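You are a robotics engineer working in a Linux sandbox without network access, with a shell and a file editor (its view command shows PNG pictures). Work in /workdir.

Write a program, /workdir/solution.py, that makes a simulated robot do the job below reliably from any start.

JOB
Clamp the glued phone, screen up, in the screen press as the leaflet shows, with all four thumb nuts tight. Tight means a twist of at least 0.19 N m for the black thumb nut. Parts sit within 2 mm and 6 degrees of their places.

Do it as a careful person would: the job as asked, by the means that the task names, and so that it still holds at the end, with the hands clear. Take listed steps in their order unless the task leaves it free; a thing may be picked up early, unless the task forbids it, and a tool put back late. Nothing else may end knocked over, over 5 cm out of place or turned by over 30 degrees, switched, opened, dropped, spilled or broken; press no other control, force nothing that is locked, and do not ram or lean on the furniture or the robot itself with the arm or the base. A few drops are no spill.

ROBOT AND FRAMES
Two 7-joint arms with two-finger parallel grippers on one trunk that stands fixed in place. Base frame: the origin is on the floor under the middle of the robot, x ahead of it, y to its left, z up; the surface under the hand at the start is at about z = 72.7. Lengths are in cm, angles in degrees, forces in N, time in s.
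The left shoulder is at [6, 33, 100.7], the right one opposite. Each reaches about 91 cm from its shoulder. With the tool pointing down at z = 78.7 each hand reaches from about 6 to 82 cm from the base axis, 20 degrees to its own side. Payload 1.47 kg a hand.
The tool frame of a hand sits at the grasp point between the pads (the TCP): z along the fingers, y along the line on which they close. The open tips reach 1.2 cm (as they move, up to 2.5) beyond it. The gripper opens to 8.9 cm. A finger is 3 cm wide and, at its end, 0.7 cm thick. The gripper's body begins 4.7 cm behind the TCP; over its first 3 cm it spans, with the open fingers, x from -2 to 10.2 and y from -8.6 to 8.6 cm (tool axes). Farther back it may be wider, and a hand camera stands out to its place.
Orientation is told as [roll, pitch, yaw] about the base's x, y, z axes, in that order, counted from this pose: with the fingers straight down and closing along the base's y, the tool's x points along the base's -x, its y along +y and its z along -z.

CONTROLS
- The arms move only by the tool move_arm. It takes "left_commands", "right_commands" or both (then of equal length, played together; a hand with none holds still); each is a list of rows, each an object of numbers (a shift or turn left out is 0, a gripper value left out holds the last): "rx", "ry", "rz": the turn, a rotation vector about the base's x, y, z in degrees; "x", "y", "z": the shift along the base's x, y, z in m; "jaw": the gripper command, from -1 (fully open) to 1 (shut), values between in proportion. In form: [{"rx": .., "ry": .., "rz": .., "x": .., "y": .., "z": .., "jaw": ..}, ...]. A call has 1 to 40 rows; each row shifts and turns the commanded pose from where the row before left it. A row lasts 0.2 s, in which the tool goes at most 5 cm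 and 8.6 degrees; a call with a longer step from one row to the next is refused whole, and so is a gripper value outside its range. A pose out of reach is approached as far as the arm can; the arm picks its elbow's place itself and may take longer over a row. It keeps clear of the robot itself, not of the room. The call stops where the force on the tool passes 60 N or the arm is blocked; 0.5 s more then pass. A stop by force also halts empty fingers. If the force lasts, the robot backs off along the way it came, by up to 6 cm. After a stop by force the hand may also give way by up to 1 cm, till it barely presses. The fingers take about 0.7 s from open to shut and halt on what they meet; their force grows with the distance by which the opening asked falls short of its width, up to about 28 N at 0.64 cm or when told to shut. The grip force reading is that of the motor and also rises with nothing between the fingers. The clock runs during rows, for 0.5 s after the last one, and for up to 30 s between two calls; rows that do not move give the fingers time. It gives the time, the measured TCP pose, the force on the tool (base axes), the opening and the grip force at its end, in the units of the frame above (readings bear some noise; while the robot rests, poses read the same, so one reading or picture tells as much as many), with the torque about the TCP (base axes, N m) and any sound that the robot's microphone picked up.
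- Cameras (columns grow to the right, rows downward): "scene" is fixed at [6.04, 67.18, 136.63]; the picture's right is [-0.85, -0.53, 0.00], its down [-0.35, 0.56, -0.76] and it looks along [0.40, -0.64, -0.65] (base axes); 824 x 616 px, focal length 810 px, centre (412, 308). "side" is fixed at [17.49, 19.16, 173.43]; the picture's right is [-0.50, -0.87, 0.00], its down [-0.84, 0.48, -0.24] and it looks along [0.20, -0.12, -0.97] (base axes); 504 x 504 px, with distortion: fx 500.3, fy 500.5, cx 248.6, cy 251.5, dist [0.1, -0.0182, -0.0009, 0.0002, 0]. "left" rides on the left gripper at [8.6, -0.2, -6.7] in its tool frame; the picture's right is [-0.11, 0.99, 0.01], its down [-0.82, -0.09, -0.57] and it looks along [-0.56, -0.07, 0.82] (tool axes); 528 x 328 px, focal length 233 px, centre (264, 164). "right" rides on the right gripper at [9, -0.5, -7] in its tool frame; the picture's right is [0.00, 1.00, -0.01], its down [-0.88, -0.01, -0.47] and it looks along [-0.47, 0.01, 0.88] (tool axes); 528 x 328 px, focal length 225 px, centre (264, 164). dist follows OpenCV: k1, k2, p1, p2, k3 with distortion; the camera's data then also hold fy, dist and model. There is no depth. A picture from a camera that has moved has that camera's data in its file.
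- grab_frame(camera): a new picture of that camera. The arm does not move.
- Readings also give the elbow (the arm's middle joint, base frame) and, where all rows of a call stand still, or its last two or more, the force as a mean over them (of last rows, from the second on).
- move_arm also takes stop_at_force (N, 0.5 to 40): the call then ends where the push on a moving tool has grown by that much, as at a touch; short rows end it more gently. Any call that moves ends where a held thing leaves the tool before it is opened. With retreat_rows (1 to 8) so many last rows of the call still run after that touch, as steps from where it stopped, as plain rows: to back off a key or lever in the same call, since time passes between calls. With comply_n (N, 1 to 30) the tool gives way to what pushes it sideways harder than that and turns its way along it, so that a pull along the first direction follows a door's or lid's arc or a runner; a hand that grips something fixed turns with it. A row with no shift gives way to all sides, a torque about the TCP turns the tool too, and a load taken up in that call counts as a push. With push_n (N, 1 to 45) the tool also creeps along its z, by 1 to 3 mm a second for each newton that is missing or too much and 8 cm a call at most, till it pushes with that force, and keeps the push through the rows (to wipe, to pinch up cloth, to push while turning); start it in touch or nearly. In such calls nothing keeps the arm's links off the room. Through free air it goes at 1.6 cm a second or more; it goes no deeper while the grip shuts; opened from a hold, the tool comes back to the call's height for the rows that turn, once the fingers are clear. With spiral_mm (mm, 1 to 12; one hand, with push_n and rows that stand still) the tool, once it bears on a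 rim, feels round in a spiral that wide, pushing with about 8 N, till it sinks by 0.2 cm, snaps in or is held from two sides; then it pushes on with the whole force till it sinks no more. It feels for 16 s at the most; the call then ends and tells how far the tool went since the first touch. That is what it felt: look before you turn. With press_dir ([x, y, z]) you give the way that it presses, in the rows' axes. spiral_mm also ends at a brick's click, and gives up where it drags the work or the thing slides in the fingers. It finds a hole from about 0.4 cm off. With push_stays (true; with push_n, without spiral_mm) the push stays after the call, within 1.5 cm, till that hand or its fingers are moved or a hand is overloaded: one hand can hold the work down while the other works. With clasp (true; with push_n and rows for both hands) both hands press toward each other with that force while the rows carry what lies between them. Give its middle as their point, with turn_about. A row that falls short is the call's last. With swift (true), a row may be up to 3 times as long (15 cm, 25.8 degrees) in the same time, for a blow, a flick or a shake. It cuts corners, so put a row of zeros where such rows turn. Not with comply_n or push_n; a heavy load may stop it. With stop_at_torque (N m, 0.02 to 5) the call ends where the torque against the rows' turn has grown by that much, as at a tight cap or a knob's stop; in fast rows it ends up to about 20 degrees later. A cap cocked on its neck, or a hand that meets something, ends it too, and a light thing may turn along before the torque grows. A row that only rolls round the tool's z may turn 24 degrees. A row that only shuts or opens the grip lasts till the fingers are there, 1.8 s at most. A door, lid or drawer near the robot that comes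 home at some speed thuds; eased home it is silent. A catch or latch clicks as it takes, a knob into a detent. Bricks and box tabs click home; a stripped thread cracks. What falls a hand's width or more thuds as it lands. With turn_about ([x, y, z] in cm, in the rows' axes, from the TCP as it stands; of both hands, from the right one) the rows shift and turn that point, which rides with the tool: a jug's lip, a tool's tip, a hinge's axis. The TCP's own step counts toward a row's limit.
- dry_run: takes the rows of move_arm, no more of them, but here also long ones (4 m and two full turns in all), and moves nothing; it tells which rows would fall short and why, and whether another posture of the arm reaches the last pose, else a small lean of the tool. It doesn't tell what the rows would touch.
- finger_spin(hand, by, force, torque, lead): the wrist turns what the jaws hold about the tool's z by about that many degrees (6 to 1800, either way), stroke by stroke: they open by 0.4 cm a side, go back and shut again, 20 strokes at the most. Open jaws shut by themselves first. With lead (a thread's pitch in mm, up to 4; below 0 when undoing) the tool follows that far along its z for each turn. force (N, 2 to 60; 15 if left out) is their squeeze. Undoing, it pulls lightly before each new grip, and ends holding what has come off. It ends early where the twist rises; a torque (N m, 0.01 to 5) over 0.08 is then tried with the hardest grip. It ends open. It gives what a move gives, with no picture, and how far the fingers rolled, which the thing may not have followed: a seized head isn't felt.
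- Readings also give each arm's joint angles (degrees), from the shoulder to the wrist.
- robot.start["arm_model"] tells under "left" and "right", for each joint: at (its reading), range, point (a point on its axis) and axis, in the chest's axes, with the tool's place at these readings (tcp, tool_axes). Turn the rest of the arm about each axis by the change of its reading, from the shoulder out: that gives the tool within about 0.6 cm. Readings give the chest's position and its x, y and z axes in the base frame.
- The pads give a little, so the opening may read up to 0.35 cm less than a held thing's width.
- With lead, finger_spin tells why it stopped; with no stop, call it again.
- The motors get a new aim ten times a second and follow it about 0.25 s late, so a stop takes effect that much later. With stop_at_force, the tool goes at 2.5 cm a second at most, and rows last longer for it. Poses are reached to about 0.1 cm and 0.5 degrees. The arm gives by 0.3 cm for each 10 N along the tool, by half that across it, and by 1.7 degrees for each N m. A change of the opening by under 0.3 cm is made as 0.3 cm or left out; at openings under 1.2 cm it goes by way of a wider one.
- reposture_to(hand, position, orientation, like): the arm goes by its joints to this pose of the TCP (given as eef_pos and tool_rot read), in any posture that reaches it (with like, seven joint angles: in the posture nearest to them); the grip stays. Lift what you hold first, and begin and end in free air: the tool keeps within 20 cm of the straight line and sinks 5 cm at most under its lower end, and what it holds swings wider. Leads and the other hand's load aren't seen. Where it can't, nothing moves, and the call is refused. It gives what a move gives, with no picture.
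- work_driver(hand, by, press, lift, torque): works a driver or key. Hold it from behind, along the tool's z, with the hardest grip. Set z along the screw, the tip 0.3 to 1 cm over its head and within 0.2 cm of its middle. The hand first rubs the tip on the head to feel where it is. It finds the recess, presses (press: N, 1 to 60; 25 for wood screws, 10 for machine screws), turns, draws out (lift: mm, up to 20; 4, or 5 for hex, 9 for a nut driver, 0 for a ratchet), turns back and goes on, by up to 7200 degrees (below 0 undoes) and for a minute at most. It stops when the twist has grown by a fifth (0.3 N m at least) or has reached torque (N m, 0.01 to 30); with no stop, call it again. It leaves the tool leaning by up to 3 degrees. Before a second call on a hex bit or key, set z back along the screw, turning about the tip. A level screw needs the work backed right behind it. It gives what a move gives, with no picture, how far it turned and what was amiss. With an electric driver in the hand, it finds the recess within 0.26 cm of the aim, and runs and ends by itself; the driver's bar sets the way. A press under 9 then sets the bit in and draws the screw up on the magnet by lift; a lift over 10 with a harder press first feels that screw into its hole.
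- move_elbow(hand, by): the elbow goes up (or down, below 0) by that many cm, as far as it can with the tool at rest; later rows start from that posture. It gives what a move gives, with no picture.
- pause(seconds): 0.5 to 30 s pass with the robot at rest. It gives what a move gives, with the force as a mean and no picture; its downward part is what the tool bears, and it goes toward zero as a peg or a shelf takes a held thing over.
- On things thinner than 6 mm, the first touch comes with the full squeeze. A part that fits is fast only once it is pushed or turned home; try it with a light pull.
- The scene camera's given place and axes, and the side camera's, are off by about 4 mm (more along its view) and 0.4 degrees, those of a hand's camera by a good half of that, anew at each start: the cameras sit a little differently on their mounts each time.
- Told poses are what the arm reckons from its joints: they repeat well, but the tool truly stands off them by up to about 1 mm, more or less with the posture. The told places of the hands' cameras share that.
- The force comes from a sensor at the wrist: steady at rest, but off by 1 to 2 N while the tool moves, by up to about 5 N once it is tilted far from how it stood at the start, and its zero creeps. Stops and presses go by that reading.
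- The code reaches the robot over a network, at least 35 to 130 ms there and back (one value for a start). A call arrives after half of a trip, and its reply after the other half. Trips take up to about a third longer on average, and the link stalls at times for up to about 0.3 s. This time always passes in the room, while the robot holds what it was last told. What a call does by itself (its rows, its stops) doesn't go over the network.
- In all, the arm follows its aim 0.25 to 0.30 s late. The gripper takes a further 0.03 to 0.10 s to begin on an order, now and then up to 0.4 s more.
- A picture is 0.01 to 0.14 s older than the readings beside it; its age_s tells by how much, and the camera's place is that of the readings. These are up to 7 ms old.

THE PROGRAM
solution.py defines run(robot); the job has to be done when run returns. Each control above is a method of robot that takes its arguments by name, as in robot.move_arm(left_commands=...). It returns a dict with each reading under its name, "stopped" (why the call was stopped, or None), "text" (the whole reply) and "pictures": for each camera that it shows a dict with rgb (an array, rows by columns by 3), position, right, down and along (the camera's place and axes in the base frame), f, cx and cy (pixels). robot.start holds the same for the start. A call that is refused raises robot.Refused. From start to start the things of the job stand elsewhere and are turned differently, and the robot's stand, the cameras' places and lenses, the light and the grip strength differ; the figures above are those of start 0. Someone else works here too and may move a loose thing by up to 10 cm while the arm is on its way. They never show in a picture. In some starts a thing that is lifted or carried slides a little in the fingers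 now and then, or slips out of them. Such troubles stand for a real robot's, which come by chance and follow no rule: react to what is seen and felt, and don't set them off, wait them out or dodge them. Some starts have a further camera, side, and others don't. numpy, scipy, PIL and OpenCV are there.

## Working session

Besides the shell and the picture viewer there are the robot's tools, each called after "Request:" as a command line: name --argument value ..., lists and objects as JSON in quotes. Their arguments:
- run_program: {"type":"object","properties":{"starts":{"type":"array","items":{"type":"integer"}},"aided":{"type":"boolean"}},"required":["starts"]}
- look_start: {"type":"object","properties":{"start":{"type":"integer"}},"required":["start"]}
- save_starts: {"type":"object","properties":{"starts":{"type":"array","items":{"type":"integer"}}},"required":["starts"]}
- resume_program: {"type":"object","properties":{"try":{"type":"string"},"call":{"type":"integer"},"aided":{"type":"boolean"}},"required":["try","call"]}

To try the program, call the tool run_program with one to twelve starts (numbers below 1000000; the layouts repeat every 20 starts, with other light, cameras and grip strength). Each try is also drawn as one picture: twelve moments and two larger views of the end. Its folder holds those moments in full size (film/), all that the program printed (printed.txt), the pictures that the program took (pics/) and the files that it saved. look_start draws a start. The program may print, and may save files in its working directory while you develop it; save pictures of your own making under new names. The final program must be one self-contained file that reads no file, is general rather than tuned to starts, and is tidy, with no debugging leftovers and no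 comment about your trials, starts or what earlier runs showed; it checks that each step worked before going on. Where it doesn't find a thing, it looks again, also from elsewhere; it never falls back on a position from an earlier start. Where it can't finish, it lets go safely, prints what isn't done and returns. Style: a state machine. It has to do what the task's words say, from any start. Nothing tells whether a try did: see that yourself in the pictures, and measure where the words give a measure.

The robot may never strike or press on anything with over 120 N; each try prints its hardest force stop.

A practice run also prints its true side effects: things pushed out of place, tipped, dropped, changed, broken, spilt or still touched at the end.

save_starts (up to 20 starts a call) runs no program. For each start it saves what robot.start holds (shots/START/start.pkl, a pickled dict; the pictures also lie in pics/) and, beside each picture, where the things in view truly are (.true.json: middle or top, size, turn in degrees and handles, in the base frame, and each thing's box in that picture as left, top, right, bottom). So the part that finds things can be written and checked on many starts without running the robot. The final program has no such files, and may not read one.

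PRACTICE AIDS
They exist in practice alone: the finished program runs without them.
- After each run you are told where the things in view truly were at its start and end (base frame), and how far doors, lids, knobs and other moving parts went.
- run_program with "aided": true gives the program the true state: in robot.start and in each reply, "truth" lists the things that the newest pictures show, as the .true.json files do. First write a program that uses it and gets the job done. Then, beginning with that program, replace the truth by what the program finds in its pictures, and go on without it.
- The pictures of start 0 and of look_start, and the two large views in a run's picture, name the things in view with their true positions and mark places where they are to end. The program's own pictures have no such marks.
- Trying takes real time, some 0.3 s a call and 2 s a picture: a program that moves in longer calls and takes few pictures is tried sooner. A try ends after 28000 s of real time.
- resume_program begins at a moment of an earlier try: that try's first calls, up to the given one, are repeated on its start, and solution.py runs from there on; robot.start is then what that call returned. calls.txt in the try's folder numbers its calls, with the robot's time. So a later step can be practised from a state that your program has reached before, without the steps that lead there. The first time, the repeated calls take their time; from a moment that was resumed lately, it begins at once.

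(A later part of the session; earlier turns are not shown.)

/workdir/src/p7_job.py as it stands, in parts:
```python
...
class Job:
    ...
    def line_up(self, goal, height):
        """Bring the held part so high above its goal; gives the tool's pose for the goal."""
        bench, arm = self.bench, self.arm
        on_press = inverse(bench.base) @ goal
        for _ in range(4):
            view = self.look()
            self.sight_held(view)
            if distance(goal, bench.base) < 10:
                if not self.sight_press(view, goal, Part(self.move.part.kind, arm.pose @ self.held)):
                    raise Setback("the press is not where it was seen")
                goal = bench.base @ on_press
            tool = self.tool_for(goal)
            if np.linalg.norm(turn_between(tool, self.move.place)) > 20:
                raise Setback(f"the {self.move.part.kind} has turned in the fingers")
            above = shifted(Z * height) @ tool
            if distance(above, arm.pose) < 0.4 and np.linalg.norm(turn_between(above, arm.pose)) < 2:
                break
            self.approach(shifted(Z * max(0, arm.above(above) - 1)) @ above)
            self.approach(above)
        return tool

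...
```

```bash
cd /workdir && sed -n 280,410p src/p7_job.py
```

```text
        def note(n, *a): log(n, place_of(arm.pose @ self.held) - place_of(tool @ self.held) - Z * depth, turn_between(tool, arm.pose), arm.read("force"), *a)  #DBG
        self.hover(shifted(Z * (depth + 0.3)) @ tool)
        arm.sink(shifted(Z * (depth - 0.2)) @ tool, 3)
        note("first", depth)  #DBG
        for search in ({}, dict(spiral_mm=6 if self.setbacks else 3)):
            arm.bear_down(9, 0.6 if search else 2.0, **search)
            note("spiral" if search else "entry")  #DBG
            self.twist(tool, depth)
            if arm.above(tool) < depth - 0.2:
                return
        raise Setback("the dowel did not find its hole")

    def twist(self, tool, depth):
        """Turn a dowel that binds, under a light push: at some turn it slides home."""
        arm, axis = self.arm, place_of(self.arm.pose @ self.held)
        planner = Planner(self.bench, self.arms, "dowel")
        angles = planner.swivel(arm, shifted(-Z * arm.above(self.move.place)) @ arm.pose, axis)
        angle = 0
        for aim in angles:
            if arm.above(tool) < 0.12:
                break
            shares = spread(0, 1, NOTCH / abs(aim - angle))[1:]
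            arm.bear_down(7, 1.0, [turned(Z * (aim - angle) * share, axis) @ arm.pose for share in shares])
            angle = aim
            log("turn", place_of(arm.pose @ self.held) - place_of(tool @ self.held) - Z * depth, turn_between(tool, arm.pose), arm.read("force"), aim, len(angles))  #DBG

    def touches(self, point, arms=None):
        return Planner(self.bench, arms or self.arms, "dowel").touches(point, self.arm)

    def touch(self, ways, force):
        """Feel for a point with shut fingertips; gives how far above it they met something."""
        arm, tool = cheapest(ways)
        self.use(arm)
        if distance(arm.pose, tool) > 4 or arm.width > 0.2:
            self.travel(tool)
            arm.set_width(0)
        self.approach(shifted(Z * 1.3) @ tool)
        if not arm.feel(shifted(-Z * 1.3) @ tool, force, 0.08):
            raise Setback("the fingertips met nothing")
        log("touch", arm.name, place_of(arm.pose) - place_of(tool), tool_yaw(tool), np.degrees(np.arcsin(tool[2, 0])))  #DBG
        return arm.above(tool)

    def reach_down(self, tool, kind):
        """Lower the open fingers round a part; gives the pose that suits it, by feel if it lies flat."""
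        arm, width = self.arm, self.move.grip.width
        tips = carry(tool, corners_of(finger_boxes(width)))
        flat = kind in ROUND and (tips[:, 2] - self.bench.ground(tips)).min() < SKIN + 0.15
        self.approach(withdrawn(tool, 2.5), width + PLAY)
        met = arm.feel(shifted(Z * 0.3 * flat) @ tool, 4, 0.25)
        if flat and not met:
            arm.feel(shifted(-Z * 0.25) @ tool, 3, 0.06)
        log("down", place_of(arm.pose) - place_of(tool), flat)  #DBG
        if distance(arm.pose, tool) > 0.35:
            raise Setback(f"something is in the way of the fingers at the {kind}")
        if flat:
            tool = shifted(Z * arm.above(tool)) @ tool
            arm.shift(Z * 0.1)
        return tool

    def release(self):
        self.arm.set_width(self.arm.gripped[1] + 0.65)
        self.held = None

    def put_down(self, tool):
        """Lower the held part till it rests, at about this pose of the tool, and let go."""
        self.arm.feel(shifted(Z * 0.5) @ tool, 5, 0.4)
        self.arm.feel(shifted(-Z * 0.5) @ tool, 3, 0.06)
        log("put down", place_of(self.arm.pose) - place_of(tool))  #DBG
        self.release()

    def rise(self):
        """Draw the hand straight up; tells whether it came free."""
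        return not self.arm.feel(self.aloft(self.arm.pose), 12, 0.5)

    def empty_hand(self):
        """Put a held part back, or leave it where it sticks, and get the hand clear."""
        arm, move = self.arm, self.move
        if self.held is not None and arm.holding and self.rise():
            arm.follow(self.route(arm, arm.pose, move.pick))
            if not arm.lost:
                self.put_down(shifted(-Z * arm.above(move.pick)) @ arm.pose)
        else:
            arm.set_width(arm.width + 1.0)
        self.held = None
        self.rise()

    def sweep(self, angle, axis, fast, then=(), **options):
        """Turn the hand clockwise round a stud, and go on; gives why it was stopped, or None."""
        start = self.arm.pose
        if fast and start[2, 2] < -0.999:  # a mere roll may go in long steps
            poses = [start @ turned(Z * angle * s) for s in spread(0, 1, 22.6 / (abs(angle) + 0.1))]
        else:
            poses = [shifted(-Z * PITCH * angle * s / 360) @ turned(-Z * angle * s, axis) @ start
                     for s in spread(0, 1, 7.6 / (abs(angle) + 0.1))]
        return self.arm.follow(poses[1:] + list(then), **options)

    def wring(self, axis, zero):
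        """Turn the gripped nut bit by bit, up to the full twist; gives the most that it bore."""
        arm, start, twists = self.arm, self.arm.pose, [0.0]
        while twists[-1] < TWIST and turn_between(arm.pose, start)[2] < 44 and len(twists) < 25:
            arm.follow([turned(-Z * np.clip(25 * (TWIST - twists[-1]), 2, 5), axis) @ arm.pose])
            twists.append(arm.twist_about(axis) - zero)
            if "crack" in arm.readings["text"]: log("CRACK")  #DBG
        log("wring", turn_between(start, arm.pose)[2], np.array(twists[1:]), arm.read("force"))  #DBG
        return max(twists)

    def shows(self, part, height=0.0, leeway=0.25):
        """Whether a picture, from here or else from aside, shows a part so high over its seat."""
        bench, kind, start = self.bench, part.kind, self.arm.pose
        if np.linalg.norm((start - part.pose)[:2, 3]) > 4:
            arm, start = cheapest(self.touches(place_of(part.pose) + 5 * Z))
            self.use(arm)
        for way in (0 * X, -4 * X + 3 * Y, -4 * X - 3 * Y):
            self.travel(shifted(way) @ start)
            if kind not in ROUND:
                self.arm.set_width(FULL_OPEN)
            view = self.look()
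            if not self.sight_press(view, part.pose, part):
                continue
            seat = shifted(Z * height) @ bench.seat(kind, part.seat)
            doubt = dict(nut=(0.03, 0.03, 0.3), pad=(0.4, 0.3, 0)).get(kind, (0.2, 0.2, 0))
            found = fit(bench.shapes[kind], seat, [view], doubt, 1.0, kind)
            log("check", kind, place_of(found.pose) - place_of(seat), turn_between(seat, found.pose), found.score, self.arm.readings["t"])  #DBG
            if found.score > (0.78 if kind == "pad" else 0.62) and distance(found.pose, seat) < leeway:
                return True
        return False

    # ------------------------------------------------------------ states

    def survey(self):
        """Calibrate the cameras, and find the kit, the leaflet and the table."""
```

```bash
cd /workdir && cat src/p5_arm.py; cat t62.py; cat ed.py; cat build.sh final.sh sm.sh lg.sh
```

```text
# ---------------------------------------------------------------- arms

DOWN = np.diag([-1.0, 1.0, -1.0, 1.0])  # the tool at roll, pitch and yaw 0
FULL_OPEN = 8.88
HAND_LENGTH = 24.7  # from the TCP to the wrist
GIVE = 0.015  # cm by which the arm gives across the tool, for each newton


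class Setback(Exception):
    """A step did not go as meant."""


def tool_pose(position, yaw, lean=0.0):
    """At yaw 180 the camera is on the far side of the hand; leaning raises it."""
    return level(position, yaw) @ DOWN @ turned(Y * lean)


def tool_yaw(pose):
    return heading(pose[:3, 1]) - 90


def tool_lean(pose):
    return np.degrees(np.arcsin(pose[2, 0]))


def withdrawn(pose, way):
    """The tool's pose so much farther up, without a shift along the line on which it closes."""
    return shifted(way * unit(Z - pose[:3, 1] * pose[2, 1])) @ pose


def rows_for(poses):
    """Rows of move_arm that lead from the first of these poses through the others."""
    return [dict(zip(("x", "y", "z", "rx", "ry", "rz"),
                     np.r_[(place_of(b) - place_of(a)) / 100, turn_between(a, b)].tolist()))
            for a, b in zip(poses, poses[1:])]


def jaw_row(width):
    return dict(jaw=float(np.clip(1 - 2 * width / FULL_OPEN, -1, 1)))


class Arm:
    def __init__(self, robot, name):
        self.robot, self.name = robot, name
        self.side = 1 if name == "left" else -1
        self.shoulder = np.array([6.0, 33.0 * self.side, 100.7])
        self.home = tool_pose([38, 44 * self.side, 106], 180)
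        self.readings = robot.start
        self.mount_error = np.eye(4)
        self.offset = np.zeros(3)  # of the tool from where the joints put it
        self.gripped = (0, 0)  # the openings between which the fingers have their part
        self.lost = False  # whether a thing has left the fingers since they last moved
        self.tare = 0.0  # the upward force that the sensor last told in free air

    def read(self, key):
        return np.array(self.readings[f"{self.name}_{key}"], float)

    @property
    def pose(self):
        pose = shifted(self.read("eef_pos") + self.offset)
        pose[:3, :3] = Rotation.from_euler("xyz", self.read("tool_rot"), degrees=True).as_matrix()
        return pose @ DOWN

    @property
    def width(self):
        return float(self.read("width"))

    def above(self, pose):
        return self.pose[2, 3] - pose[2, 3]

    def twist_about(self, point):
        """The torque on the tool about an upright axis through the point, in N m."""
        lever = (place_of(self.pose) - point) / 100
        return self.read("ft_torque")[2] + np.cross(lever, self.read("force"))[2]

    def posture(self, pose):
        """With the elbow up: the reach to spare, the wrist's bend and its twist from the middle."""
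        axis = pose[:3, 2]
        wrist = place_of(pose) - HAND_LENGTH * axis - self.shoulder
        forearm = wrist
        for _ in range(3):
            joint = wrist - 7.6 * unit(forearm - axis * (forearm @ axis))
            span, out = np.linalg.norm(joint), unit(joint)
            droop = np.arccos(min((span ** 2 + 35.2 ** 2 - 29.8 ** 2) / (70.4 * span), 1)) + 0.22
            forearm = np.cos(droop) * out - np.sin(droop) * unit(Z - out * out[2])
        return min(63.8 - span, (span - 11.5) / 2), angle_between(forearm, axis), heading(forearm @ pose[:3, :3])

    def between(self, start, goal, step=3.5, turn=7.5):
        """Poses along a straight way that turns the hand the way its last joint can."""
        spin = wrap(tool_yaw(goal) - tool_yaw(start))
        swing = turn_between(start, turned(-Z * spin) @ goal)
        way, origin = place_of(goal) - place_of(start), place_of(start)

        def poses(spin, count):
            return [shifted(way * s) @ turned(Z * spin * s, origin) @ turned(swing * s, origin)
                    @ start for s in np.linspace(0, 1, count + 1)]

        def worst_twist(spin):
            return np.abs(np.unwrap([self.posture(p)[2] for p in poses(spin, 10)], period=360)).max()

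        if abs(spin) > 15 or np.linalg.norm(way) > 15:
            spin = min(spin, spin - 360 * np.sign(spin), key=worst_twist)
        steps = max(np.linalg.norm(way) / step, (abs(spin) + np.linalg.norm(swing)) / turn)
        return poses(spin, int(steps) + 1)[1:]

    def call(self, control, **arguments):
        """Use a control; gives why it was stopped, or None."""
        self.readings = getattr(self.robot, control)(**arguments)
        self.lost |= "left the tool" in (self.readings["stopped"] or "")
        return self.readings["stopped"]

    def play(self, rows, **options):
        for first in range(0, len(rows), 40):
            stopped = self.call("move_arm", **{f"{self.name}_commands": rows[first:first + 40]},
                                **options)
            if stopped:
                return stopped
        return None

    def follow(self, poses, width=None, **options):
        """Go through the poses and come to rest; gives why it was stopped, or None."""
        rows = rows_for([self.pose] + poses) + [{}, {}]
        if width is not None:
            rows[0].update(jaw_row(width))
        return self.play(rows, **options)

    def go(self, goal, width=None, step=3.5, **options):
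        return self.follow(self.between(self.pose, goal, step), width, **options)

    def feel(self, goal, force=5.0, step=0.12, **options):
        """Go slowly toward the goal; tells whether something was met."""
        return bool(self.go(goal, step=step, stop_at_force=force, **options))

    def shift(self, way, step=0.6):
        return self.go(shifted(way) @ self.pose, step=step)

    def bear_down(self, force, seconds, poses=(), **options):
        """Creep straight down till the tool pushes with this force, through the poses and after."""
        rows = rows_for([self.pose, *poses]) + [{}] * round(5 * seconds)
        self.play(rows, push_n=min(force + self.tare, 45), press_dir=[0, 0, -1], **options)
        if self.lost:
            raise Setback("the part has left the fingers")

    def sink(self, goal, force, **options):
        """Creep down past the goal's height, unless the tool bears first; tells whether it did."""
        while self.above(goal) > 0:
            before = self.pose
            self.bear_down(force, 1.6 + 0.8 * self.above(goal), **options)
            if self.above(before) > -0.1 or self.read("force")[2] > self.tare + force / 2:
                break
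        return self.above(goal) <= 0

    def set_width(self, width):
        self.play([jaw_row(width)])
        self.lost = False

    def grip(self, width, soft=False):
        """Shut the fingers on a part; tells whether they have it."""
        self.gripped = max(width - (1.0 if soft else 0.4), 0.12), width + 0.25
        self.set_width(width - (0.6 if soft else 0.8))
        return self.holding

    @property
    def holding(self):
        """Whether the opening suits the part; soft ones give so much that it takes a look too."""
        return not self.lost and self.gripped[0] < self.width < self.gripped[1]

    def tuck_elbow(self):
        """Raise the elbow where it has swung far aside, above all outward, into the room."""
        out = unit(carry(self.pose, -Z * HAND_LENGTH) - self.shoulder)
        elbow, up = self.read("elbow") - self.shoulder, unit(Z - out * out[2])
        swing = self.side * np.degrees(np.arctan2(np.cross(up, out) @ elbow, up @ elbow))
        if not -40 < swing < 20:
            before = self.pose  #DBG
            with contextlib.suppress(self.robot.Refused):
                self.call("move_elbow", hand=self.name, by=20)
            elbow = self.read("elbow") - self.shoulder; log("tuck", self.name, round(swing), round(self.side * np.degrees(np.arctan2(np.cross(up, out) @ elbow, up @ elbow))), distance(before, self.pose))  #DBG

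    def can_follow(self, poses):
        picks = np.unique(np.linspace(0, len(poses) - 1, 40).round().astype(int))
        rows = rows_for([self.pose] + [poses[i] for i in picks])
        try:
            reply = self.robot.dry_run(**{f"{self.name}_commands": rows})
        except self.robot.Refused:
            return False
        if "every row" not in reply["text"]: log("dry", reply["text"][:300])  #DBG
        return f"{self.name} hand would fall short" not in reply

    def picture(self):
        return self.robot.grab_frame(camera=self.name)["pictures"][self.name]

    def view_of(self, picture, pose, width):
        view = View(picture, shifted(self.offset) @ camera_pose(picture) @ self.mount_error)
        view.covers.append((finger_shape(width), pose, 0.02))
        return view

    def look(self):
        return self.view_of(self.picture(), self.pose, self.width)

    def calibrate(self, shots):
        """Find how the camera truly sits from the fingers in its (picture, pose, width) shots."""
        mounts = [inverse(pose) @ shifted(self.offset) @ camera_pose(picture) for picture, pose, _ in shots]
        views = [View(picture, mount) for (picture, _, _), mount in zip(shots, mounts)]
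        mount = mounts[0]
        fingers = fit([finger_outline(width) for _, _, width in shots], np.eye(4), views,
                      (0.15, 0.15, 0.3), 0.2, axes=mount[:3, :3], pivot=place_of(mount),
                      slack=0.1, noise=0.8)
        if fingers.score > 0.6:
            self.mount_error = inverse(fingers.pose @ mount) @ mount
        log("mount", self.name, place_of(self.mount_error), turn_between(np.eye(4), self.mount_error), fingers.score)  #DBG

    def unwind(self):
        """From anywhere in free air, take the usual posture at the resting place."""
        turn = Rotation.from_matrix((self.home @ DOWN)[:3, :3]).as_euler("xyz", degrees=True)
        self.call("reposture_to", hand=self.name, position=place_of(self.home).tolist(),
                  orientation=turn.tolist(), like=[-20, -35, 0, 135, 0, 75, -20])


from t22 import *
import dev,multiprocessing as mp,re
dev.log=lambda *a:None
def one(r):
    out=[];kind=None;n=0
    for l in open(f'runs/{r}/log.txt'):
        if not l.startswith('['): continue
        c=int(l[1:].split(']')[0]);w=l.split()
        if w[1]=='MOVE': kind=w[2];n=0
        if w[1]=='held' and kind in('washer','nut'):
            n+=1
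            job=ckpt(r,c-1)
            if job.move.seat is None or job.held is None or n>2: continue
            B=job.bench;B.set_scale(B.scale);v=viewat(job,r,c);a=job.arm
            part=Part(kind,a.pose@job.held);job.sight_press(v,B.seat(kind,job.move.seat),part)
            seat=B.seat('washer',job.move.seat)
            u=v.behind(B.covers([part],.15)+[(B.press,B.base,0.05)])
            fs=[fit(B.shapes['washer'],seat,[u],(d,d,0),.3,k) for d,k in((.1,'washer'),(.05,None))]
            out.append((r,c,kind,n,*[x for f in fs for x in (f.score,distance(f.pose,seat))],fs[0].length,B.match(Part('washer',seat),[u])))
    return out
if __name__=='__main__':
    R=[d[5:] for d in sorted(glob.glob('runs/04[16]_*'))];cv2.setNumThreads(1)
    O=sum(mp.Pool(2).map(one,R,1),[]);pickle.dump(O,open('tmp/t62.pkl','wb'))
    for k in('washer','nut'):
        for n in(1,2):
            A=np.array([o[4:] for o in O if o[2]==k and o[3]==n]);print(k,n,len(A));print(np.percentile(A,[0,3,10,50,90,97,100],axis=0).T)
import glob
def path(n): return glob.glob(f'/workdir/src/p{n}*.py')[0]
def sub(n,*pairs):
    p=path(n);s=open(p).read()
    for a,b in zip(pairs[::2],pairs[1::2]):
        assert s.count(a)==1,(s.count(a),a);s=s.replace(a,b)
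    open(p,'w').write(s)
def span(n,a,b,new):
    p=path(n);s=open(p).read();assert s.count(a)==1,(s.count(a),a);i=s.index(a);j=s.index(b,i+1) if b else len(s)
    open(p,'w').write(s[:i]+new+s[j:])
#!/bin/bash
# [R=checkpoint] build.sh [extra.py] : debug build
cd /workdir
cat src/p1*.py dbg.py src/p[2-9]*.py $1 > solution.py
if [ -n "$R" ]; then sed -i "s#^RESUME = None#RESUME = '/workdir/$(ls $R | tail -1)'#" solution.py; fi
python -m py_compile solution.py
#!/bin/bash
# the final build: no debugging lines
cd /workdir
cat src/p[1-9]*.py | grep -v '#DBG' > ${1:-solution.py}
python -m py_compile ${1:-solution.py}
#!/bin/bash
# summary of the last (or given) batch
n=${1:-$(ls /workdir/runs | tail -1 | cut -c1-3)}
for d in /workdir/runs/${n}_*; do echo "== $(basename $d) $(grep STATE $d/log.txt | sed -n '1p;$p' | tr '\n' ' ')"; grep "SETBACK\|SLID\|dry" $d/log.txt | cut -c1-150; done
#!/bin/bash
d=${1:-$(ls /workdir/runs | tail -1)}
grep -v "STATE\|the force on the tool changed" /workdir/runs/$d/log.txt | sed 's/; the commanded pose.*//; s/  */ /g; s/\[ /[/g; s/ \]/]/g' | cut -c1-190
```

```bash
cd /workdir && cat src/p3_vision.py; cat dev.py t22.py dbg.py
```

```text
# ---------------------------------------------------------------- pictures

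class View:
    """A picture with its camera's pose, and the things known to stand in its way."""

    def __init__(self, picture, pose=None):
        rgb = picture["rgb"]
        self.pose = camera_pose(picture) if pose is None else pose
        self.focal = picture["f"]
        self.centre = np.array([picture["cx"], picture["cy"]]) - 0.5
        self.size = np.array(rgb.shape[1::-1])
        if "dist" in picture:
            ideal = np.diag([self.focal, self.focal, 1.0])
            ideal[:2, 2] = self.centre
            lens = ideal.copy()
            lens[1, 1] = picture["fy"]
            rgb = cv2.undistort(rgb, lens, np.array(picture["dist"], float), None, ideal)
        self.image = cv2.GaussianBlur(rgb.astype(np.float32), (0, 0), 0.6)
        steps = np.linalg.norm(np.diff(self.image[::4], axis=1), axis=2)
        self.grain = 0.7 + np.median(steps)
        self.covers = []  # (shape, pose, margin)
        self.grey = np.full(3, 140.0)  # the tray's colour in this picture
        self._features = {}

    def project(self, points):
        local = carry(inverse(self.pose), points)
        return local[:, :2] / np.maximum(local[:, 2:], 1e-3) * self.focal + self.centre

    def sees(self, points, border=3):
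        pixels = self.project(points)
        seen = ((pixels > border) & (pixels < self.size - 1 - border)).all(1)
        for shape, pose, margin in self.covers:
            into = inverse(pose)
            seen[seen] = ~shape.hides(carry(into, points[seen]), (into @ self.pose)[:3, 3], margin)
        return seen

    @cached_property
    def clear(self):
        """A picture that is 1 where nothing known stands in the way, else 0."""
        columns, rows = (np.arange(1.5, n, 4) for n in self.size)
        rays = (lattice(rows, columns)[:, ::-1] - self.centre) / self.focal
        seen = self.sees(carry(self.pose, 100 * np.c_[rays, np.ones(len(rays))]), border=2)
        return cv2.resize(seen.reshape(len(rows), -1).astype(np.float32), self.size)

    def without(self, outlines):
        """The same view, blind within the outline of each set of points."""
        view = copy.copy(self)
        view.clear = self.clear.copy()
        for points in outlines:
            ahead = points[carry(inverse(self.pose), points)[:, 2] > 2]
            if len(ahead):
                hull = cv2.convexHull(self.project(ahead).round().astype(np.int32))
                cv2.fillConvexPoly(view.clear, hull, 0)
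                cv2.polylines(view.clear, [hull], True, 0, 4)
        return view

    def behind(self, covers):
        """The same view, with more things known to stand in its way."""
        view = copy.copy(self)
        view.covers = self.covers + covers
        return view

    def colours(self, points):
        """The colours at those of the points that are in sight."""
        pixels = self.project(points[self.sees(points)]).round().astype(int)
        return self.image[pixels[:, 1], pixels[:, 0]]

    def feature(self, kind):
        if kind not in self._features:
            self._features[kind] = likeness(kind, self.image, self.grey)
        return self._features[kind]


def camera_pose(picture):
    pose = shifted(picture["position"])
    axes = np.array([picture["right"], picture["down"], picture["along"]]).T
    pose[:3, :3] = Rotation.from_matrix(axes).as_matrix()
    return pose


def sample(image, pixels):
    pixels = np.ascontiguousarray(pixels, np.float32)
    return cv2.remap(image, pixels, None, cv2.INTER_CUBIC, borderMode=cv2.BORDER_REPLICATE)


def likeness(kind, colours, grey):
    """How much colours look like a kind of thing: about 0 on the tray, 1 on the thing."""
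    r, g, b = np.moveaxis(np.log((colours + 8) / (grey + 8)).astype(np.float32), -1, 0)
    if kind == "rim":  # a narrow, bright strip
        return np.clip(cv2.morphologyEx(r, cv2.MORPH_TOPHAT, np.ones((9, 9))) / 0.17, 0, 1.5)
    if kind == "sleeve":
        return np.clip((r - g - 0.25) / 0.55, 0, 1.5)
    if kind == "dowel":
        return np.clip((np.minimum(r, g + 0.1) - b) / 0.6 - 3 * np.maximum(r - g - 0.5, 0), 0, 1.5)
    if kind == "mould":
        return np.clip(np.minimum(b - r - 0.2, 4 * (b - g) + 0.2) / 0.6, 0, 1.5)
    if kind == "table":
        return np.clip(np.minimum(g - r, 2 * (g - b) + 0.6) / 0.25, -0.5, 2.5)
    if kind == "washer":
        return np.clip((r + np.clip(r - b, -0.1, 0.2)) / 0.35, -1.5, 3)
    return -np.maximum(np.maximum(r, g), b) / 0.8


@dataclass
class Fit:
    pose: np.ndarray
    scale: float = 1.0
    score: float = 0.0  # the share of the edges in sight that the pictures bear out
    length: float = 0.0  # of the edges in sight, in pixels


class Profiles:
    """The strength of a picture's edges across each visible edge of a posed shape."""

    def __init__(self, view, shape, pose, scale, pivot, span, kind):
        eye = (inverse(pose) @ view.pose)[:3, 3] / scale
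        edges = shape.edges_from(eye, view.focal) * scale
        edges = edges[view.sees(carry(pose, edges[:, :3]))]
        self.count = len(edges)
        if not self.count:
            return
        points = carry(pose, edges[:, :3])
        pixels = view.project(points)
        along = (view.project(carry(pose, edges[:, :3] + 0.01 * edges[:, 3:])) - pixels) * 100
        self.length = np.minimum(np.linalg.norm(along, axis=1), 3.0)
        along = unit(along)
        self.across = along[:, ::-1] * [1, -1]
        self.step = 0.25 if span < 6 else 0.5
        gap = int(1 / self.step)
        offsets = np.arange(-np.ceil(span) - 0.5, np.ceil(span) + 0.6, self.step)
        self.offsets = offsets[gap // 2:-gap // 2]
        spots = pixels[:, None] + offsets[:, None] * self.across[:, None]
        image = view.image if kind is None else 70 * view.feature(kind)
        values = np.atleast_3d(sum(sample(image, spots + k * along[:, None]) for k in (-1, 0, 1)))
        self.slope = np.linalg.norm(values[:, gap:] - values[:, :-gap], axis=2) / 3 / view.grain
        local = carry(inverse(view.pose), points)
        moves = np.c_[self.across, -(self.across * local[:, :2]).sum(1) / local[:, 2]]
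        moves = moves * view.focal / local[:, 2:] @ view.pose[:3, :3].T
        self.jacobian = np.c_[moves, np.radians(np.cross(points - pivot, moves)),
                              (moves * (points - place_of(pose))).sum(1)]

    def merit(self, changes, blur):
        """How well the edges would meet after each of these changes of the pose."""
        strength = cv2.GaussianBlur(self.slope ** 2 / (self.slope ** 2 + 25), (31, 1), blur)
        column = (self.jacobian @ changes.T - self.offsets[0]) / self.step
        column = np.clip(column.round().astype(int), 0, len(self.offsets) - 1)
        return self.length @ np.take_along_axis(strength, column, 1)

    def nearest(self, width):
        """For each sample the offset of the likeliest edge, and how distinct that is."""
        slope, rows = self.slope, np.arange(self.count)
        peaks = (slope[:, 1:-1] >= slope[:, 2:]) & (slope[:, 1:-1] >= slope[:, :-2])
        rank = peaks * slope[:, 1:-1] * np.exp(-0.5 * (self.offsets[1:-1] / width) ** 2)
        best = rank.argmax(1) + 1
        a, b, c = (slope[rows, best + k] for k in (-1, 0, 1))
        between = np.clip(0.5 * (a - c) / np.minimum(a - 2 * b + c, -1e-6), -1, 1)
        return self.offsets[best] + self.step * between, np.clip((b - 0.9) / 1.3, 0, 1)


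def fit(shape, guess, views, shift, swing, kind=None, stretch=0.0, axes=np.eye(3),
        pivot=None, slack=0.25, noise=0.5):
    """Fit a shape's edges to pictures.

    shift, swing (along and about the axes) and stretch tell how far off the guess may be.
    kind names the colour that guides the first, coarse search. Each of several pictures
    may be off as a whole by slack pixels. shape may be a list, one for each picture.
    """
    shapes = shape if isinstance(shape, list) else [shape] * len(views)
    if pivot is None:
        pivot = carry(guess, shapes[0].middle)
    basis = np.zeros((7, 7))
    basis[:3, :3], basis[3:6, 3:6], basis[6, 6] = axes * shift, axes * swing, stretch

    def posed(state):
        change = basis @ state[:7]
        return shifted(change[:3]) @ turned(change[3:6], pivot) @ guess, 1 + change[6]

    def measure(state, span, colour):
        found = [Profiles(v, s, *posed(state), pivot, span, colour) for v, s in zip(views, shapes)]
        return [(i, p) for i, p in enumerate(found) if p.count]

    state = np.zeros(7 + 2 * len(views))
    profiles = measure(state, 2, None)
    if not profiles:
        return Fit(guess)
    doubt = max(np.linalg.norm(p.jacobian @ basis, axis=1).mean() for _, p in profiles)
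    trials = np.random.default_rng(0).normal(size=(700, 7))
    trials[0], breadth = 0, 1.2
    while doubt * breadth > 1.0:
        changes = trials * breadth
        profiles = measure(state, np.clip(3 * doubt * breadth, 6, 45), kind)
        merit = sum(p.merit(changes @ basis.T, 1 + 0.4 * doubt * breadth) for _, p in profiles)
        merit = merit * (1 - 0.01 * ((state[:7] + changes)[:, basis.any(0)] ** 2).sum(1))
        state[:7] += changes[merit.argmax()]
        breadth *= 0.4
    for width, colour in ((2.0, kind), (1.5, kind), (1.2, None), (0.9, None), (0.9, None)):
        rows = []
        for i, p in measure(state, 5, colour):
            jacobian = np.zeros((p.count, len(state)))
            jacobian[:, :7] = p.jacobian @ basis
            jacobian[:, 7 + 2 * i:9 + 2 * i] = p.across * slack * (len(views) > 1)
            rows.append(np.c_[np.transpose(p.nearest(width)), p.length, jacobian])
        if not rows:
            return Fit(guess)
        rows = np.vstack(rows)
        (offset, distinct, length), jacobian = rows[:, :3].T, rows[:, 3:]
        offset = offset + jacobian[:, :7] @ state[:7]
        for tolerance in width * np.array([1.0, 0.7, 0.5, 0.4]):
            miss = offset - jacobian @ state
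            weight = distinct * length / 3 / noise ** 2 / (1 + (miss / tolerance) ** 2)
            normal = jacobian.T @ (jacobian * weight[:, None]) + np.eye(len(state))
            state = np.linalg.solve(normal, jacobian.T @ (weight * offset))
    met = np.clip(1.5 - np.abs(offset - jacobian @ state), 0, 1)
    return Fit(*posed(state), (met * distinct) @ length / length.sum(), length.sum())


def chart_of(views, kind, points):
    """How much each of a grid of points looks like a kind of thing in the pictures."""
    total, weights = np.zeros((2,) + points.shape[:2], np.float32)
    for view in views:
        pixels = view.project(points.reshape(-1, 3)).reshape(*points.shape[:2], 2).clip(-9, 9999)
        look = place_of(view.pose) - points
        weight = (sample(view.clear, pixels) > 0.9) * (look[..., 2] / (look ** 2).sum(2)) ** 3
        total += weight * sample(view.feature(kind), pixels)
        weights += weight
    return total / np.maximum(weights, 1e-20)


def stands_out(chart, box, yaw, band, cell):
    """For each cell, how much a box there (a disc, without hy) differs from the band round it."""
    mx, my, hx, hy = box
    reach = int((np.hypot(abs(mx) + hx, abs(my) + hy) + band) / cell) + 1
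    rows, columns = np.mgrid[-reach:reach + 1, -reach:reach + 1] * cell
    c, s = np.cos(np.radians(yaw)), np.sin(np.radians(yaw))
    x, y = c * rows + s * columns - mx, c * columns - s * rows - my
    out = np.maximum(np.abs(x) - hx, np.abs(y) - hy) if hy else np.hypot(x, y) - hx
    inner, outer = (out < 0) & (out > -2 * band), (out > 0.3 * band) & (out < band)

    def mean(cells):
        return cv2.filter2D(chart, -1, cells / cells.sum())

    if hy:
        return mean(inner) - mean(outer)
    sectors = [mean(outer & (x * a + y * b > 0.9 * np.hypot(x, y))) for a, b, _ in compass(8)]
    return mean(inner) - np.sort(sectors, axis=0)[5:7].mean(0)  # an edge doesn't pass for a disc


def peaks(scores, floor, apart, most):
    """(layer, row, column) of the highest places in a stack of charts."""
    best = scores.max(0)
    rows, columns = np.nonzero((best > floor) & (best >= cv2.dilate(best, np.ones((apart, apart)))))
    order = np.argsort(-best[rows, columns])[:most]
    return [(scores[:, r, c].argmax(), r, c) for r, c in zip(rows[order], columns[order])]


def overlap(views, kind, points):
    """How well the outline of these points agrees with a patch of the kind's colour."""
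    common, either = 0.0, 1e-6
    for view in views:
        pixels = view.project(points)
        band = int(0.5 * view.focal / np.linalg.norm(points[0] - place_of(view.pose))) + 1
        low = np.clip(pixels.min(0) - band - 1, 0, view.size).astype(int)
        high = np.clip(pixels.max(0) + band + 2, 0, view.size).astype(int)
        if (high - low).min() < 3 or np.abs(pixels).max() > 2000:
            continue
        hull = cv2.convexHull(((pixels - low) * 16).astype(np.int32))
        inner = cv2.fillConvexPoly(np.zeros((high - low)[::-1], np.uint8), hull, 1, shift=4)
        outer = cv2.dilate(inner, np.ones((2 * band + 1,) * 2)) - inner
        window = np.s_[low[1]:high[1], low[0]:high[0]]
        like, clear = view.feature(kind)[window], view.clear[window] > 0.9
        if (inner * clear).sum() > 10 and (outer * clear).sum() > 10:
            around = np.percentile(like[(outer > 0) & clear], 40)
            contrast = max(np.percentile(like[(inner > 0) & clear], 60) - around, 0.5)
            patch = (like > around + contrast / 2) & clear
            common += (inner * patch).sum()
            either += (inner * clear).sum() + (outer * patch).sum()
    return common / either


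import glob,pickle,json,os,sys,time
exec(''.join(open(f).read() for f in sorted(glob.glob('/workdir/src/p*.py'))))
exec(open('/workdir/dbg.py').read())
from montage import montage
np.set_printoptions(precision=2,suppress=True,linewidth=200)
def overlay(view,items,size=None,pad=12,k=2):
    P=[]
    for shape,pose in items:
        e=shape.edges_from((inverse(pose)@view.pose)[:3,3],view.focal);p=carry(pose,e[:,:3]);P.append(view.project(p[view.sees(p)]))
    im=np.clip(view.image[...,::-1],0,255).astype(np.uint8);lo=np.zeros(2)
    if size and len(P[0]):
        lo=np.maximum(P[0].min(0)-pad,0).astype(int);hi=(P[0].max(0)+pad).astype(int);im=im[lo[1]:hi[1],lo[0]:hi[0]]
    if size: k=size/max(im.shape)
    im=cv2.resize(im,None,fx=k,fy=k,interpolation=cv2.INTER_CUBIC)
    for j,uv in enumerate(P):
        for q in (uv-lo+.5)*k: cv2.circle(im,(int(q[0]),int(q[1])),1 if k>3 else 0,[(0,255,255),(255,0,255),(0,255,0)][j%3],-1)
    return im
DOWN_=np.diag([-1.,1.,-1.,1.])
def toolpose(rd,h):
    p=shifted(rd[h+'_eef_pos']);p[:3,:3]=Rotation.from_euler('xyz',rd[h+'_tool_rot'],degrees=True).as_matrix();return p@DOWN_
def load(pattern):
    out=[]
    for f in sorted(glob.glob(pattern)):
        d=pickle.load(open(f,'rb'));(h,p),=d['pictures'].items();out.append((h,p,d['last']))
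    return out
def calib(D):
    M=inverse(toolpose(D[0][2],D[0][0]))@camera_pose(D[0][1])
    F=fit([finger_outline(rd[h+'_width']) for h,p,rd in D],np.eye(4),[View(p,M) for h,p,rd in D],(0.15,0.15,0.3),0.15,axes=M[:3,:3],pivot=place_of(M),slack=0.1,noise=1.0)
    return inverse(M)@inverse(F.pose)@M
def mkviews(D,E):
    V=[]
    for h,p,rd in D:
        v=View(p,camera_pose(p)@E);v.covers.append((finger_shape(rd[h+'_width']),toolpose(rd,h),0.15));V.append(v)
    return V
def survey(s):
    V=[]
    for c in 'lr':
        D=load(f'runs/006_start{s}/{c}?.pkl');V+=mkviews(D,calib(D))
    return V
NAMES={'brass dowel':'dowel','blue mould':'mould','glued phone':'phone','foam pad':'pad','clear pressure plate':'plate','red stop sleeve':'sleeve','white washer':'washer','black thumb nut':'nut'}
def truth(s):
    T={}
    for f in glob.glob(f'shots/{s}/pics/*.true.json'):
        for t in json.load(open(f))['things']:
            if t['name'] in NAMES: T[tuple(t['centre'])]=t
    return list(T.values())
def bench(s):
    V=survey(s);kit,sc=pickle.load(open(f'tmp/kit{s}.pkl','rb'))
    kit[2,3]={1:74.6,5:72.9,8:74.42,9:72.92,10:73.2,13:74.27}[s]+1.335*sc-.15
    k=fit(tray_shape().add(press_shape()).scaled(sc),kit,V,(.2,.2,0),(0,0,.3),stretch=.01,slack=1.)
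    B=Bench(k.pose,sc*k.scale)
    for v in V: B.balance(v)
    return B,V
def log(*a): print(*a)
def ckpt(run,call):
    f=[f for f in sorted(glob.glob(f'runs/{run}/c[0-9]*.pkl')) if int(os.path.basename(f)[1:5])<=call][-1]
    return unpickle(f)[0]
def viewat(job,run,call):
    (h,p,rd),=load(f'runs/{run}/v{call:04d}.pkl');a=job.arms[h=='right'];a.readings=rd;job.arm=a
    return job.bench.balance(a.view_of(p,a.pose,a.width))
def zoom(v,items,centre,half=30,k=8):
    u=np.clip(v.project(np.array([centre]))[0].round().astype(int),half,v.size-half);im=cv2.resize(v.image[u[1]-half:u[1]+half,u[0]-half:u[0]+half,::-1].astype(np.uint8),None,fx=k,fy=k,interpolation=cv2.INTER_CUBIC)
    for j,(S,P) in enumerate(items):
        e=carry(P,S.edges_from((inverse(P)@v.pose)[:3,3],v.focal)[:,:3])
        for w in (v.project(e[v.sees(e)])-u+half+.5)*k: cv2.circle(im,(int(w[0]),int(w[1])),1,[(0,255,255),(255,0,255),(0,255,0)][j%3],-1)
    return im
Arm.offset=np.zeros(3); Arm.lost=False
Bench.doubted=[]
from dev import *
def views(r,b):
    job=ckpt(r,b);F=[int(f[-8:-4]) for f in sorted(glob.glob(f'runs/{r}/v*.pkl'))]
    a=max(int(os.path.basename(f)[1:5]) for f in glob.glob(f'runs/{r}/c*SEARCH.pkl') if int(os.path.basename(f)[1:5])<b)
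    return job,[viewat(job,r,c) for c in F if a<c<=b]
CASES=[('034_start1',942,'nut',[62.6,-39.55,75.28]),('034_start12',416,'sleeve',[42.58,27.18,73.62]),('034_start13',49,'washer',[40.01,-29.21,75.16]),('034_start19',236,'pad',[65.91,18.65,73.74]),('034_start9',49,'dowel',[38.48,-15.4,73.42]),('034_start4',585,'washer',[62.4,-23.6,73.85]),('034_start7',150,'plate',[45.3,-27.46,74.79]),('034_start7',131,'sleeve',[31.4,39.6,74.58])]
if __name__=='__main__':
  ims=[];L=[]
  for r,b,k,c in CASES:
    job,V=views(r,b);B=job.bench;c=np.array(c)
    W=sorted([v for v in V if (np.abs(v.project(c[None])[0]-v.centre)<v.centre).all()],key=lambda v:np.linalg.norm(place_of(v.pose)-c))
    g=Part(k,level(c-Z*HEIGHTS[k]/2*B.scale,yaw_of(B.kit)));m=B.measure(g,B.blind(k,V))
    print(r,k,len(V),len(W),[bool(v.sees(c[None])[0]) for v in W],m.detail,m.quality,B.middle(m))
    for v in (W+W[:1]*3)[:3]: ims.append(zoom(v,[],c,half=30 if k in ROUND else 100,k=4 if k in ROUND else 1.2));L.append(r[9:]+k)
  montage(ims,'tmp/m.png',6,1.0,L)
import pickle, time, os
np.set_printoptions(precision=2, suppress=True, linewidth=250)
CALLS = [0]
def log(*a):
    with open("log.txt", "a") as f:
        print(f"[{CALLS[0]}]", *[round(float(x), 3) if isinstance(x, (float, np.floating)) else x for x in a], file=f)
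class Counted:
    def __init__(s, r):
        s.r, s.start, s.Refused, s.last = r, r.start, r.Refused, r.start
    def __getattr__(s, n):
        if n.startswith('__'): raise AttributeError(n)
        def f(**k):
            CALLS[0] += 1
            o = getattr(s.r, n)(**k)
            if n == "grab_frame":
                pickle.dump(dict(o, last={k: v for k, v in s.last.items() if k != "pictures"}), open(f"v{CALLS[0]:04d}.pkl", "wb"))
            elif n != "dry_run":
                s.last = o
                if o["stopped"]: log("  stop:", o["stopped"][:170])
            return o
        return f
RESUME = None
def checkpoint(job, state):
    r = job.robot
    for o in [job] + job.arms: o.robot = None
    for a in job.arms: a.readings = {k: v for k, v in a.readings.items() if k != "pictures"}
    class P(pickle.Pickler):
        def persistent_id(s, o):
            return o.__name__ if isinstance(o, type) and globals().get(o.__name__) is o else None
    P(open(f"c{CALLS[0]:04d}_{state.name}.pkl", "wb")).dump((job, state.name, CALLS[0]))
    for o in [job] + job.arms: o.robot = r
def unpickle(f):
    class U(pickle.Unpickler):
        def persistent_load(s, n): return globals()[n]
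    return U(open(f, "rb")).load()
def restore(robot):
    job, state, CALLS[0] = unpickle(RESUME)
    for o in [job] + job.arms: o.robot = robot
    for a in job.arms: a.readings = robot.start if "left_eef_pos" in robot.start else a.readings
    return job, State[state]
def resume(robot):
    job, state = restore(robot)
    job.run(state)
def resume(robot):
    job, state = restore(robot)
    job.bench.set_scale(job.bench.scale); vars(job.bench).setdefault('base', job.bench.kit)
    for k, v in vars(Job(robot)).items(): vars(job).setdefault(k, v)
    job.run(state)
def resume(robot):
    job, state = restore(robot)
    job.bench.set_scale(job.bench.scale); vars(job.bench).setdefault('base', job.bench.kit)
    fresh = Job(robot)
    for k, v in vars(fresh).items(): vars(job).setdefault(k, v)
    for a, b in zip(job.arms, fresh.arms):
        for k, v in vars(b).items(): vars(a).setdefault(k, v)
    job.state = state
    job.run()
def resume(robot):
    job, state = restore(robot)
    job.bench.set_scale(job.bench.scale); vars(job.bench).setdefault('doubted', [])
    fresh = Job(robot)
    for k, v in vars(fresh).items(): vars(job).setdefault(k, v)
    for a, b in zip(job.arms, fresh.arms):
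        for k, v in vars(b).items(): vars(a).setdefault(k, v)
    job.state = state
    job.run()
```

```bash
cd /workdir && ./lg.sh 046_start167 | awk -F'[][]' '$2>=400 && $2<=480' | cut -c1-170; ls runs/046_start167 | head -20; ls runs/046_start167/pics | wc -l
```

```text
[400] seen [-0.11 0.07 0.] 0.0 [0.95 0.78] [-0. 0. 0.] 0.891
[402] seen [0.01 0.04 0.] 0.0 [0.88 0.77] [0.01 0.03 0.] 0.796
[404] down [0.01 0.03 0.01] False
[405] grip -0.011 21.9 [-0.4 -0.1 0.]
[408] held [-0.04 0.02 -0.] [-0.05 0.08 -0.] 0.909 [-0.23 0.03 0.19] [-0.1 -1.33 -0.05] 0.928
[408] press [-0.04 -0. 0.] [-0.08 -0. -0.1] 0.91 765
[411] held [-0.03 -0. -0.01] [-0. 0.03 0.] 0.915 [-0.2 0.01 0.16] [-0.03 -1.98 -0.02] 0.924
[411] press [-0.03 0.01 0.] [-0.06 0. -0.] 0.905 777
[418] entry [-0.06 0.01 1.12] [0.21 0.08 -0.] depth 1.98 [-0.3 -0.3 0.3] 781.8
[419] sunk [0.03 0.04 -0.01] [0.14 0.01 -0.] depth 1.98 [-1.8 -1.3 5.6] 784.8
[423] press [0.02 -0.01 0.] [-0.11 -0.01 0.03] 0.867 720
[423] check washer [-0.06 -0.14 0.] [-0.05 -0.05 0.] 0.771 789.7
[424] MOVE washer right 2.503 relays 0 [35.83 -13.31 75.46] yaw/lean [272. 0. 242. 0.] seat 3
[426] seen [-0.12 0.09 0.] 0.0 [0.89 0.78] [0. -0. 0.] 0.807
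[428] seen [-0. 0. 0.] 0.0 [0.94 0.78] [-0. 0. 0.] 0.957
[430] down [-0.02 -0.04 0.09] False
[431] grip -0.051 19.7 [-0.4 -0.2 0.5]
[434] held [-0.04 0. -0.] [-0.03 0.13 -0.] 0.927 [-0.13 0.01 0.09] [-0.1 0.55 -0.] 0.936
[434] press [0.01 -0.02 0.] [-0.07 -0.03 -0.04] 0.855 898
[437] held [0. 0.01 0.02] [0.09 0.05 0.] 0.921 [-0.08 0.02 0.11] [0.14 -0.28 -0.] 0.921
[437] press [0.01 0. 0.] [-0.08 -0.01 0.05] 0.811 720
[446] entry [-0.05 0.02 1.1] [0. -0. 0.] depth 1.98 [-0.5 0. 0.3] 826.2
[447] sunk [0.01 0.05 -0.09] [0.09 -0.05 0.] depth 1.98 [-0.5 -0.4 5.] 829.2
[451] press [-0.01 -0.11 0.] [0.02 0.02 0.27] 0.832 930
[451] check washer [-0.11 -0.06 0.] [-0.22 -0.02 -0.] 0.68 834.0
[452] MOVE washer right 2.624 relays 0 [36.32 -25.39 75.46] yaw/lean [122. 0. 228. 0.] seat 0
[454] seen [-0.01 -0.06 0.] 0.0 [0.89 0.74] [0. -0. 0.] 0.775
[456] seen [0.01 0.01 0.] 0.0 [0.92 0.63] [0. 0.01 0.] 0.75
[458] down [0.01 0.04 -0.04] False
[459] grip -0.051 22.0 [-0.4 0. 0.2]
[462] held [-0.03 -0.01 -0.01] [-0. -0.16 -0.] 0.891 [-0.22 -0.01 0.18] [-0.01 -2.49 0.] 0.929
[462] press [-0.15 -0. 0.] [0.04 0.05 0.13] 0.796 693
[465] held [0.02 0. 0.04] [-0.02 -0.06 0.] 0.96 [-0.17 0.01 0.24] [-0.04 -1.94 -0.01] 0.962
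[465] press [-0.02 0.03 0.] [0.06 -0.08 -0.08] 0.785 612
[467] entry [0.09 -0.05 1.68] [0.21 0.08 0.] depth 1.98 [2.1 1.2 1.1] 864.0
[468] sunk [0.07 0.02 0.05] [-0.15 0.13 0.] depth 1.98 [0. -0.6 4.7] 867.7
[472] press [-0.01 -0. 0.] [0.09 -0.18 0.21] 0.825 701
[472] check washer [0.07 0.05 0.] [0.08 -0.15 0.] 0.785 872.5
[473] MOVE nut right 0.122 relays 0 [49.16 -6.04 75.21] yaw/lean [257. 0. 228. 0.] seat 1
[475] seen [-0.04 0.06 0.] 0.0 [1. 0.8] [0. 0. 0.] 1.0
[477] seen [0. -0.01 0.] 0.0 [0.98 0.77] [0. -0. 0.] 0.939
[479] down [0.05 -0.05 0.03] False
[480] grip -0.044 21.8 [-0.4 -0.3 0.3]
c0000_SURVEY.pkl
c0028_GAUGE.pkl
c0050_SEARCH.pkl
c0069_CHOOSE.pkl
c0070_PICK.pkl
c0078_INSERT.pkl
c0102_PRESS_HOME.pkl
c0107_CHECK.pkl
c0107_CHOOSE.pkl
c0108_PICK.pkl
c0116_INSERT.pkl
c0137_PRESS_HOME.pkl
c0142_CHECK.pkl
c0142_CHOOSE.pkl
c0145_PICK.pkl
c0153_INSERT.pkl
c0174_CHECK.pkl
c0177_CHOOSE.pkl
c0180_PICK.pkl
c0188_INSERT.pkl
242
```

```bash
cd /workdir && ls runs | cut -c1-3 | uniq -c | tail -16 | tr '\n' ' '; echo; for d in runs/03[4-9]_* runs/04[0-6]_*; do x=$(grep -h "SETBACK" $d/log.txt 2>/dev/null | grep "not where it was seen" | grep -v press | sed 's/SETBACK the //; s/ is not where it was seen//' | tr '\n' ' '); [ -n "$x" ] && echo "$(basename $d) $x"; done | cut -c1-160; ./lg.sh 046_start167 | grep "check nut"; sed -n 1,60p src/p2_models.py | grep -n "=" | head -40
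```

```text
      4 031       8 032       1 033      12 034       1 035      12 036       1 037       1 038      12 039       8 040      12 041       6 042      12 043       1 044       1 045      12 046 
034_start10 [254] sleeve  
034_start12 [555] washer  
034_start16 [576] nut  
034_start19 [316] sleeve  
034_start8 [287] sleeve  
036_start100 [322] pad  
036_start103 [331] pad  [356] pad  
036_start106 [189] dowel  [214] dowel  
036_start109 [373] sleeve  
036_start115 [289] sleeve  
041_start130 [305] sleeve  
041_start133 [256] sleeve  
041_start136 [262] sleeve  
043_start141 [74] nut  [676] washer  
043_start144 [784] washer  
043_start145 [455] sleeve  
043_start150 [337] sleeve  
043_start154 [363] sleeve  [746] nut  [904] nut  
044_start153 [305] mould  [335] mould  
046_start164 [226] sleeve  
046_start169 [242] sleeve  
046_start173 [280] sleeve  
[495] check nut [-0.01 0.02 -0.07] [0.14 -0.55 -0.] 0.99 909.0
[541] check nut [-0.01 0. 0.03] [0.07 0.46 -0.] 0.982 1015.8
[568] check nut [0.02 0.01 -0.07] [-0.03 -0.25 -0.] 0.995 1058.3
[617] check nut [-0.01 0.01 0.04] [0.38 0.52 -0.] 0.976 1168.7
[637] check nut [0.01 0.02 -0.07] [0.5 -0.3 0.] 0.941 1204.6
[676] check nut [-0. -0.01 0.04] [-0.05 0.48 0.] 0.987 1303.2
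[700] check nut [-0.03 0.12 -0.28] [-0.64 -0.01 0.] 0.889 1347.1
[742] check nut [-0.01 0.01 0.04] [-0.03 0.47 -0.] 0.984 1448.2
9:        self.edges = np.zeros((0, 13))
10:        self.solids = np.zeros((0, 8))  # middle, half sizes, whether round, whether clear
11:        self.cloud = np.zeros((0, 3))
13:    def _edge(self, points, steps, face, side, rim=0.0):
14:        columns = [np.broadcast_to(c, points.shape) for c in (points, steps, face, side)]
15:        self.edges = np.vstack([self.edges, np.c_[np.hstack(columns), [rim] * len(points)]])
17:    def line(self, a, b, face=Z, side=Z, rim=0.0, step=0.25):
18:        a, b = np.array(a, float), np.array(b, float)
19:        count = int(np.clip(np.linalg.norm(b - a) / step, 3, 100))
20:        points = a + np.outer(np.arange(count) + 0.5, b - a) / count
24:    def ring(self, x, y, z, radius, face=Z, outline=False, rim=0.0):
25:        out = compass(int(12 + 20 * radius))
26:        steps = np.cross(Z, out) * 2 * np.pi * radius / len(out)
30:    def frame(self, x, y, z, hx, hy, corner=0.1, face=Z, outline=False, rim=0.0):
32:            middle, along = [x, y, z] + out * far, np.cross(Z, out) * (half - corner)
36:    def block(self, x, y, hx, hy, low, high, corner=0.1, rim=False, clear=False):
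41:                foot = np.array([x + a * (hx - 0.04), y + b * (hy - 0.04), low + 0.2])
43:        solid = [x, y, (low + high) / 2, hx, hy, (high - low) / 2, False, clear]
44:        self.solids = np.vstack([self.solids, solid])
45:        xs, ys = spread(-hx, hx, 0.5), spread(-hy, hy, 0.5)
46:        points = np.vstack([lattice(xs, [-hy, hy], [low, high]),
49:        self.cloud = np.vstack([self.cloud, points + [x, y, 0]])
52:    def post(self, x, y, radius, low, high, chamfer=0.0, rim=False):
55:        solid = [x, y, (low + high) / 2, radius, radius, (high - low) / 2 - chamfer, True, False]
56:        self.solids = np.vstack([self.solids, solid])
57:        out = compass(int(6 + 10 * radius)) * radius
58:        self.cloud = np.vstack([self.cloud] + [out + [x, y, z] for z in spread(low, high, 1)])
```

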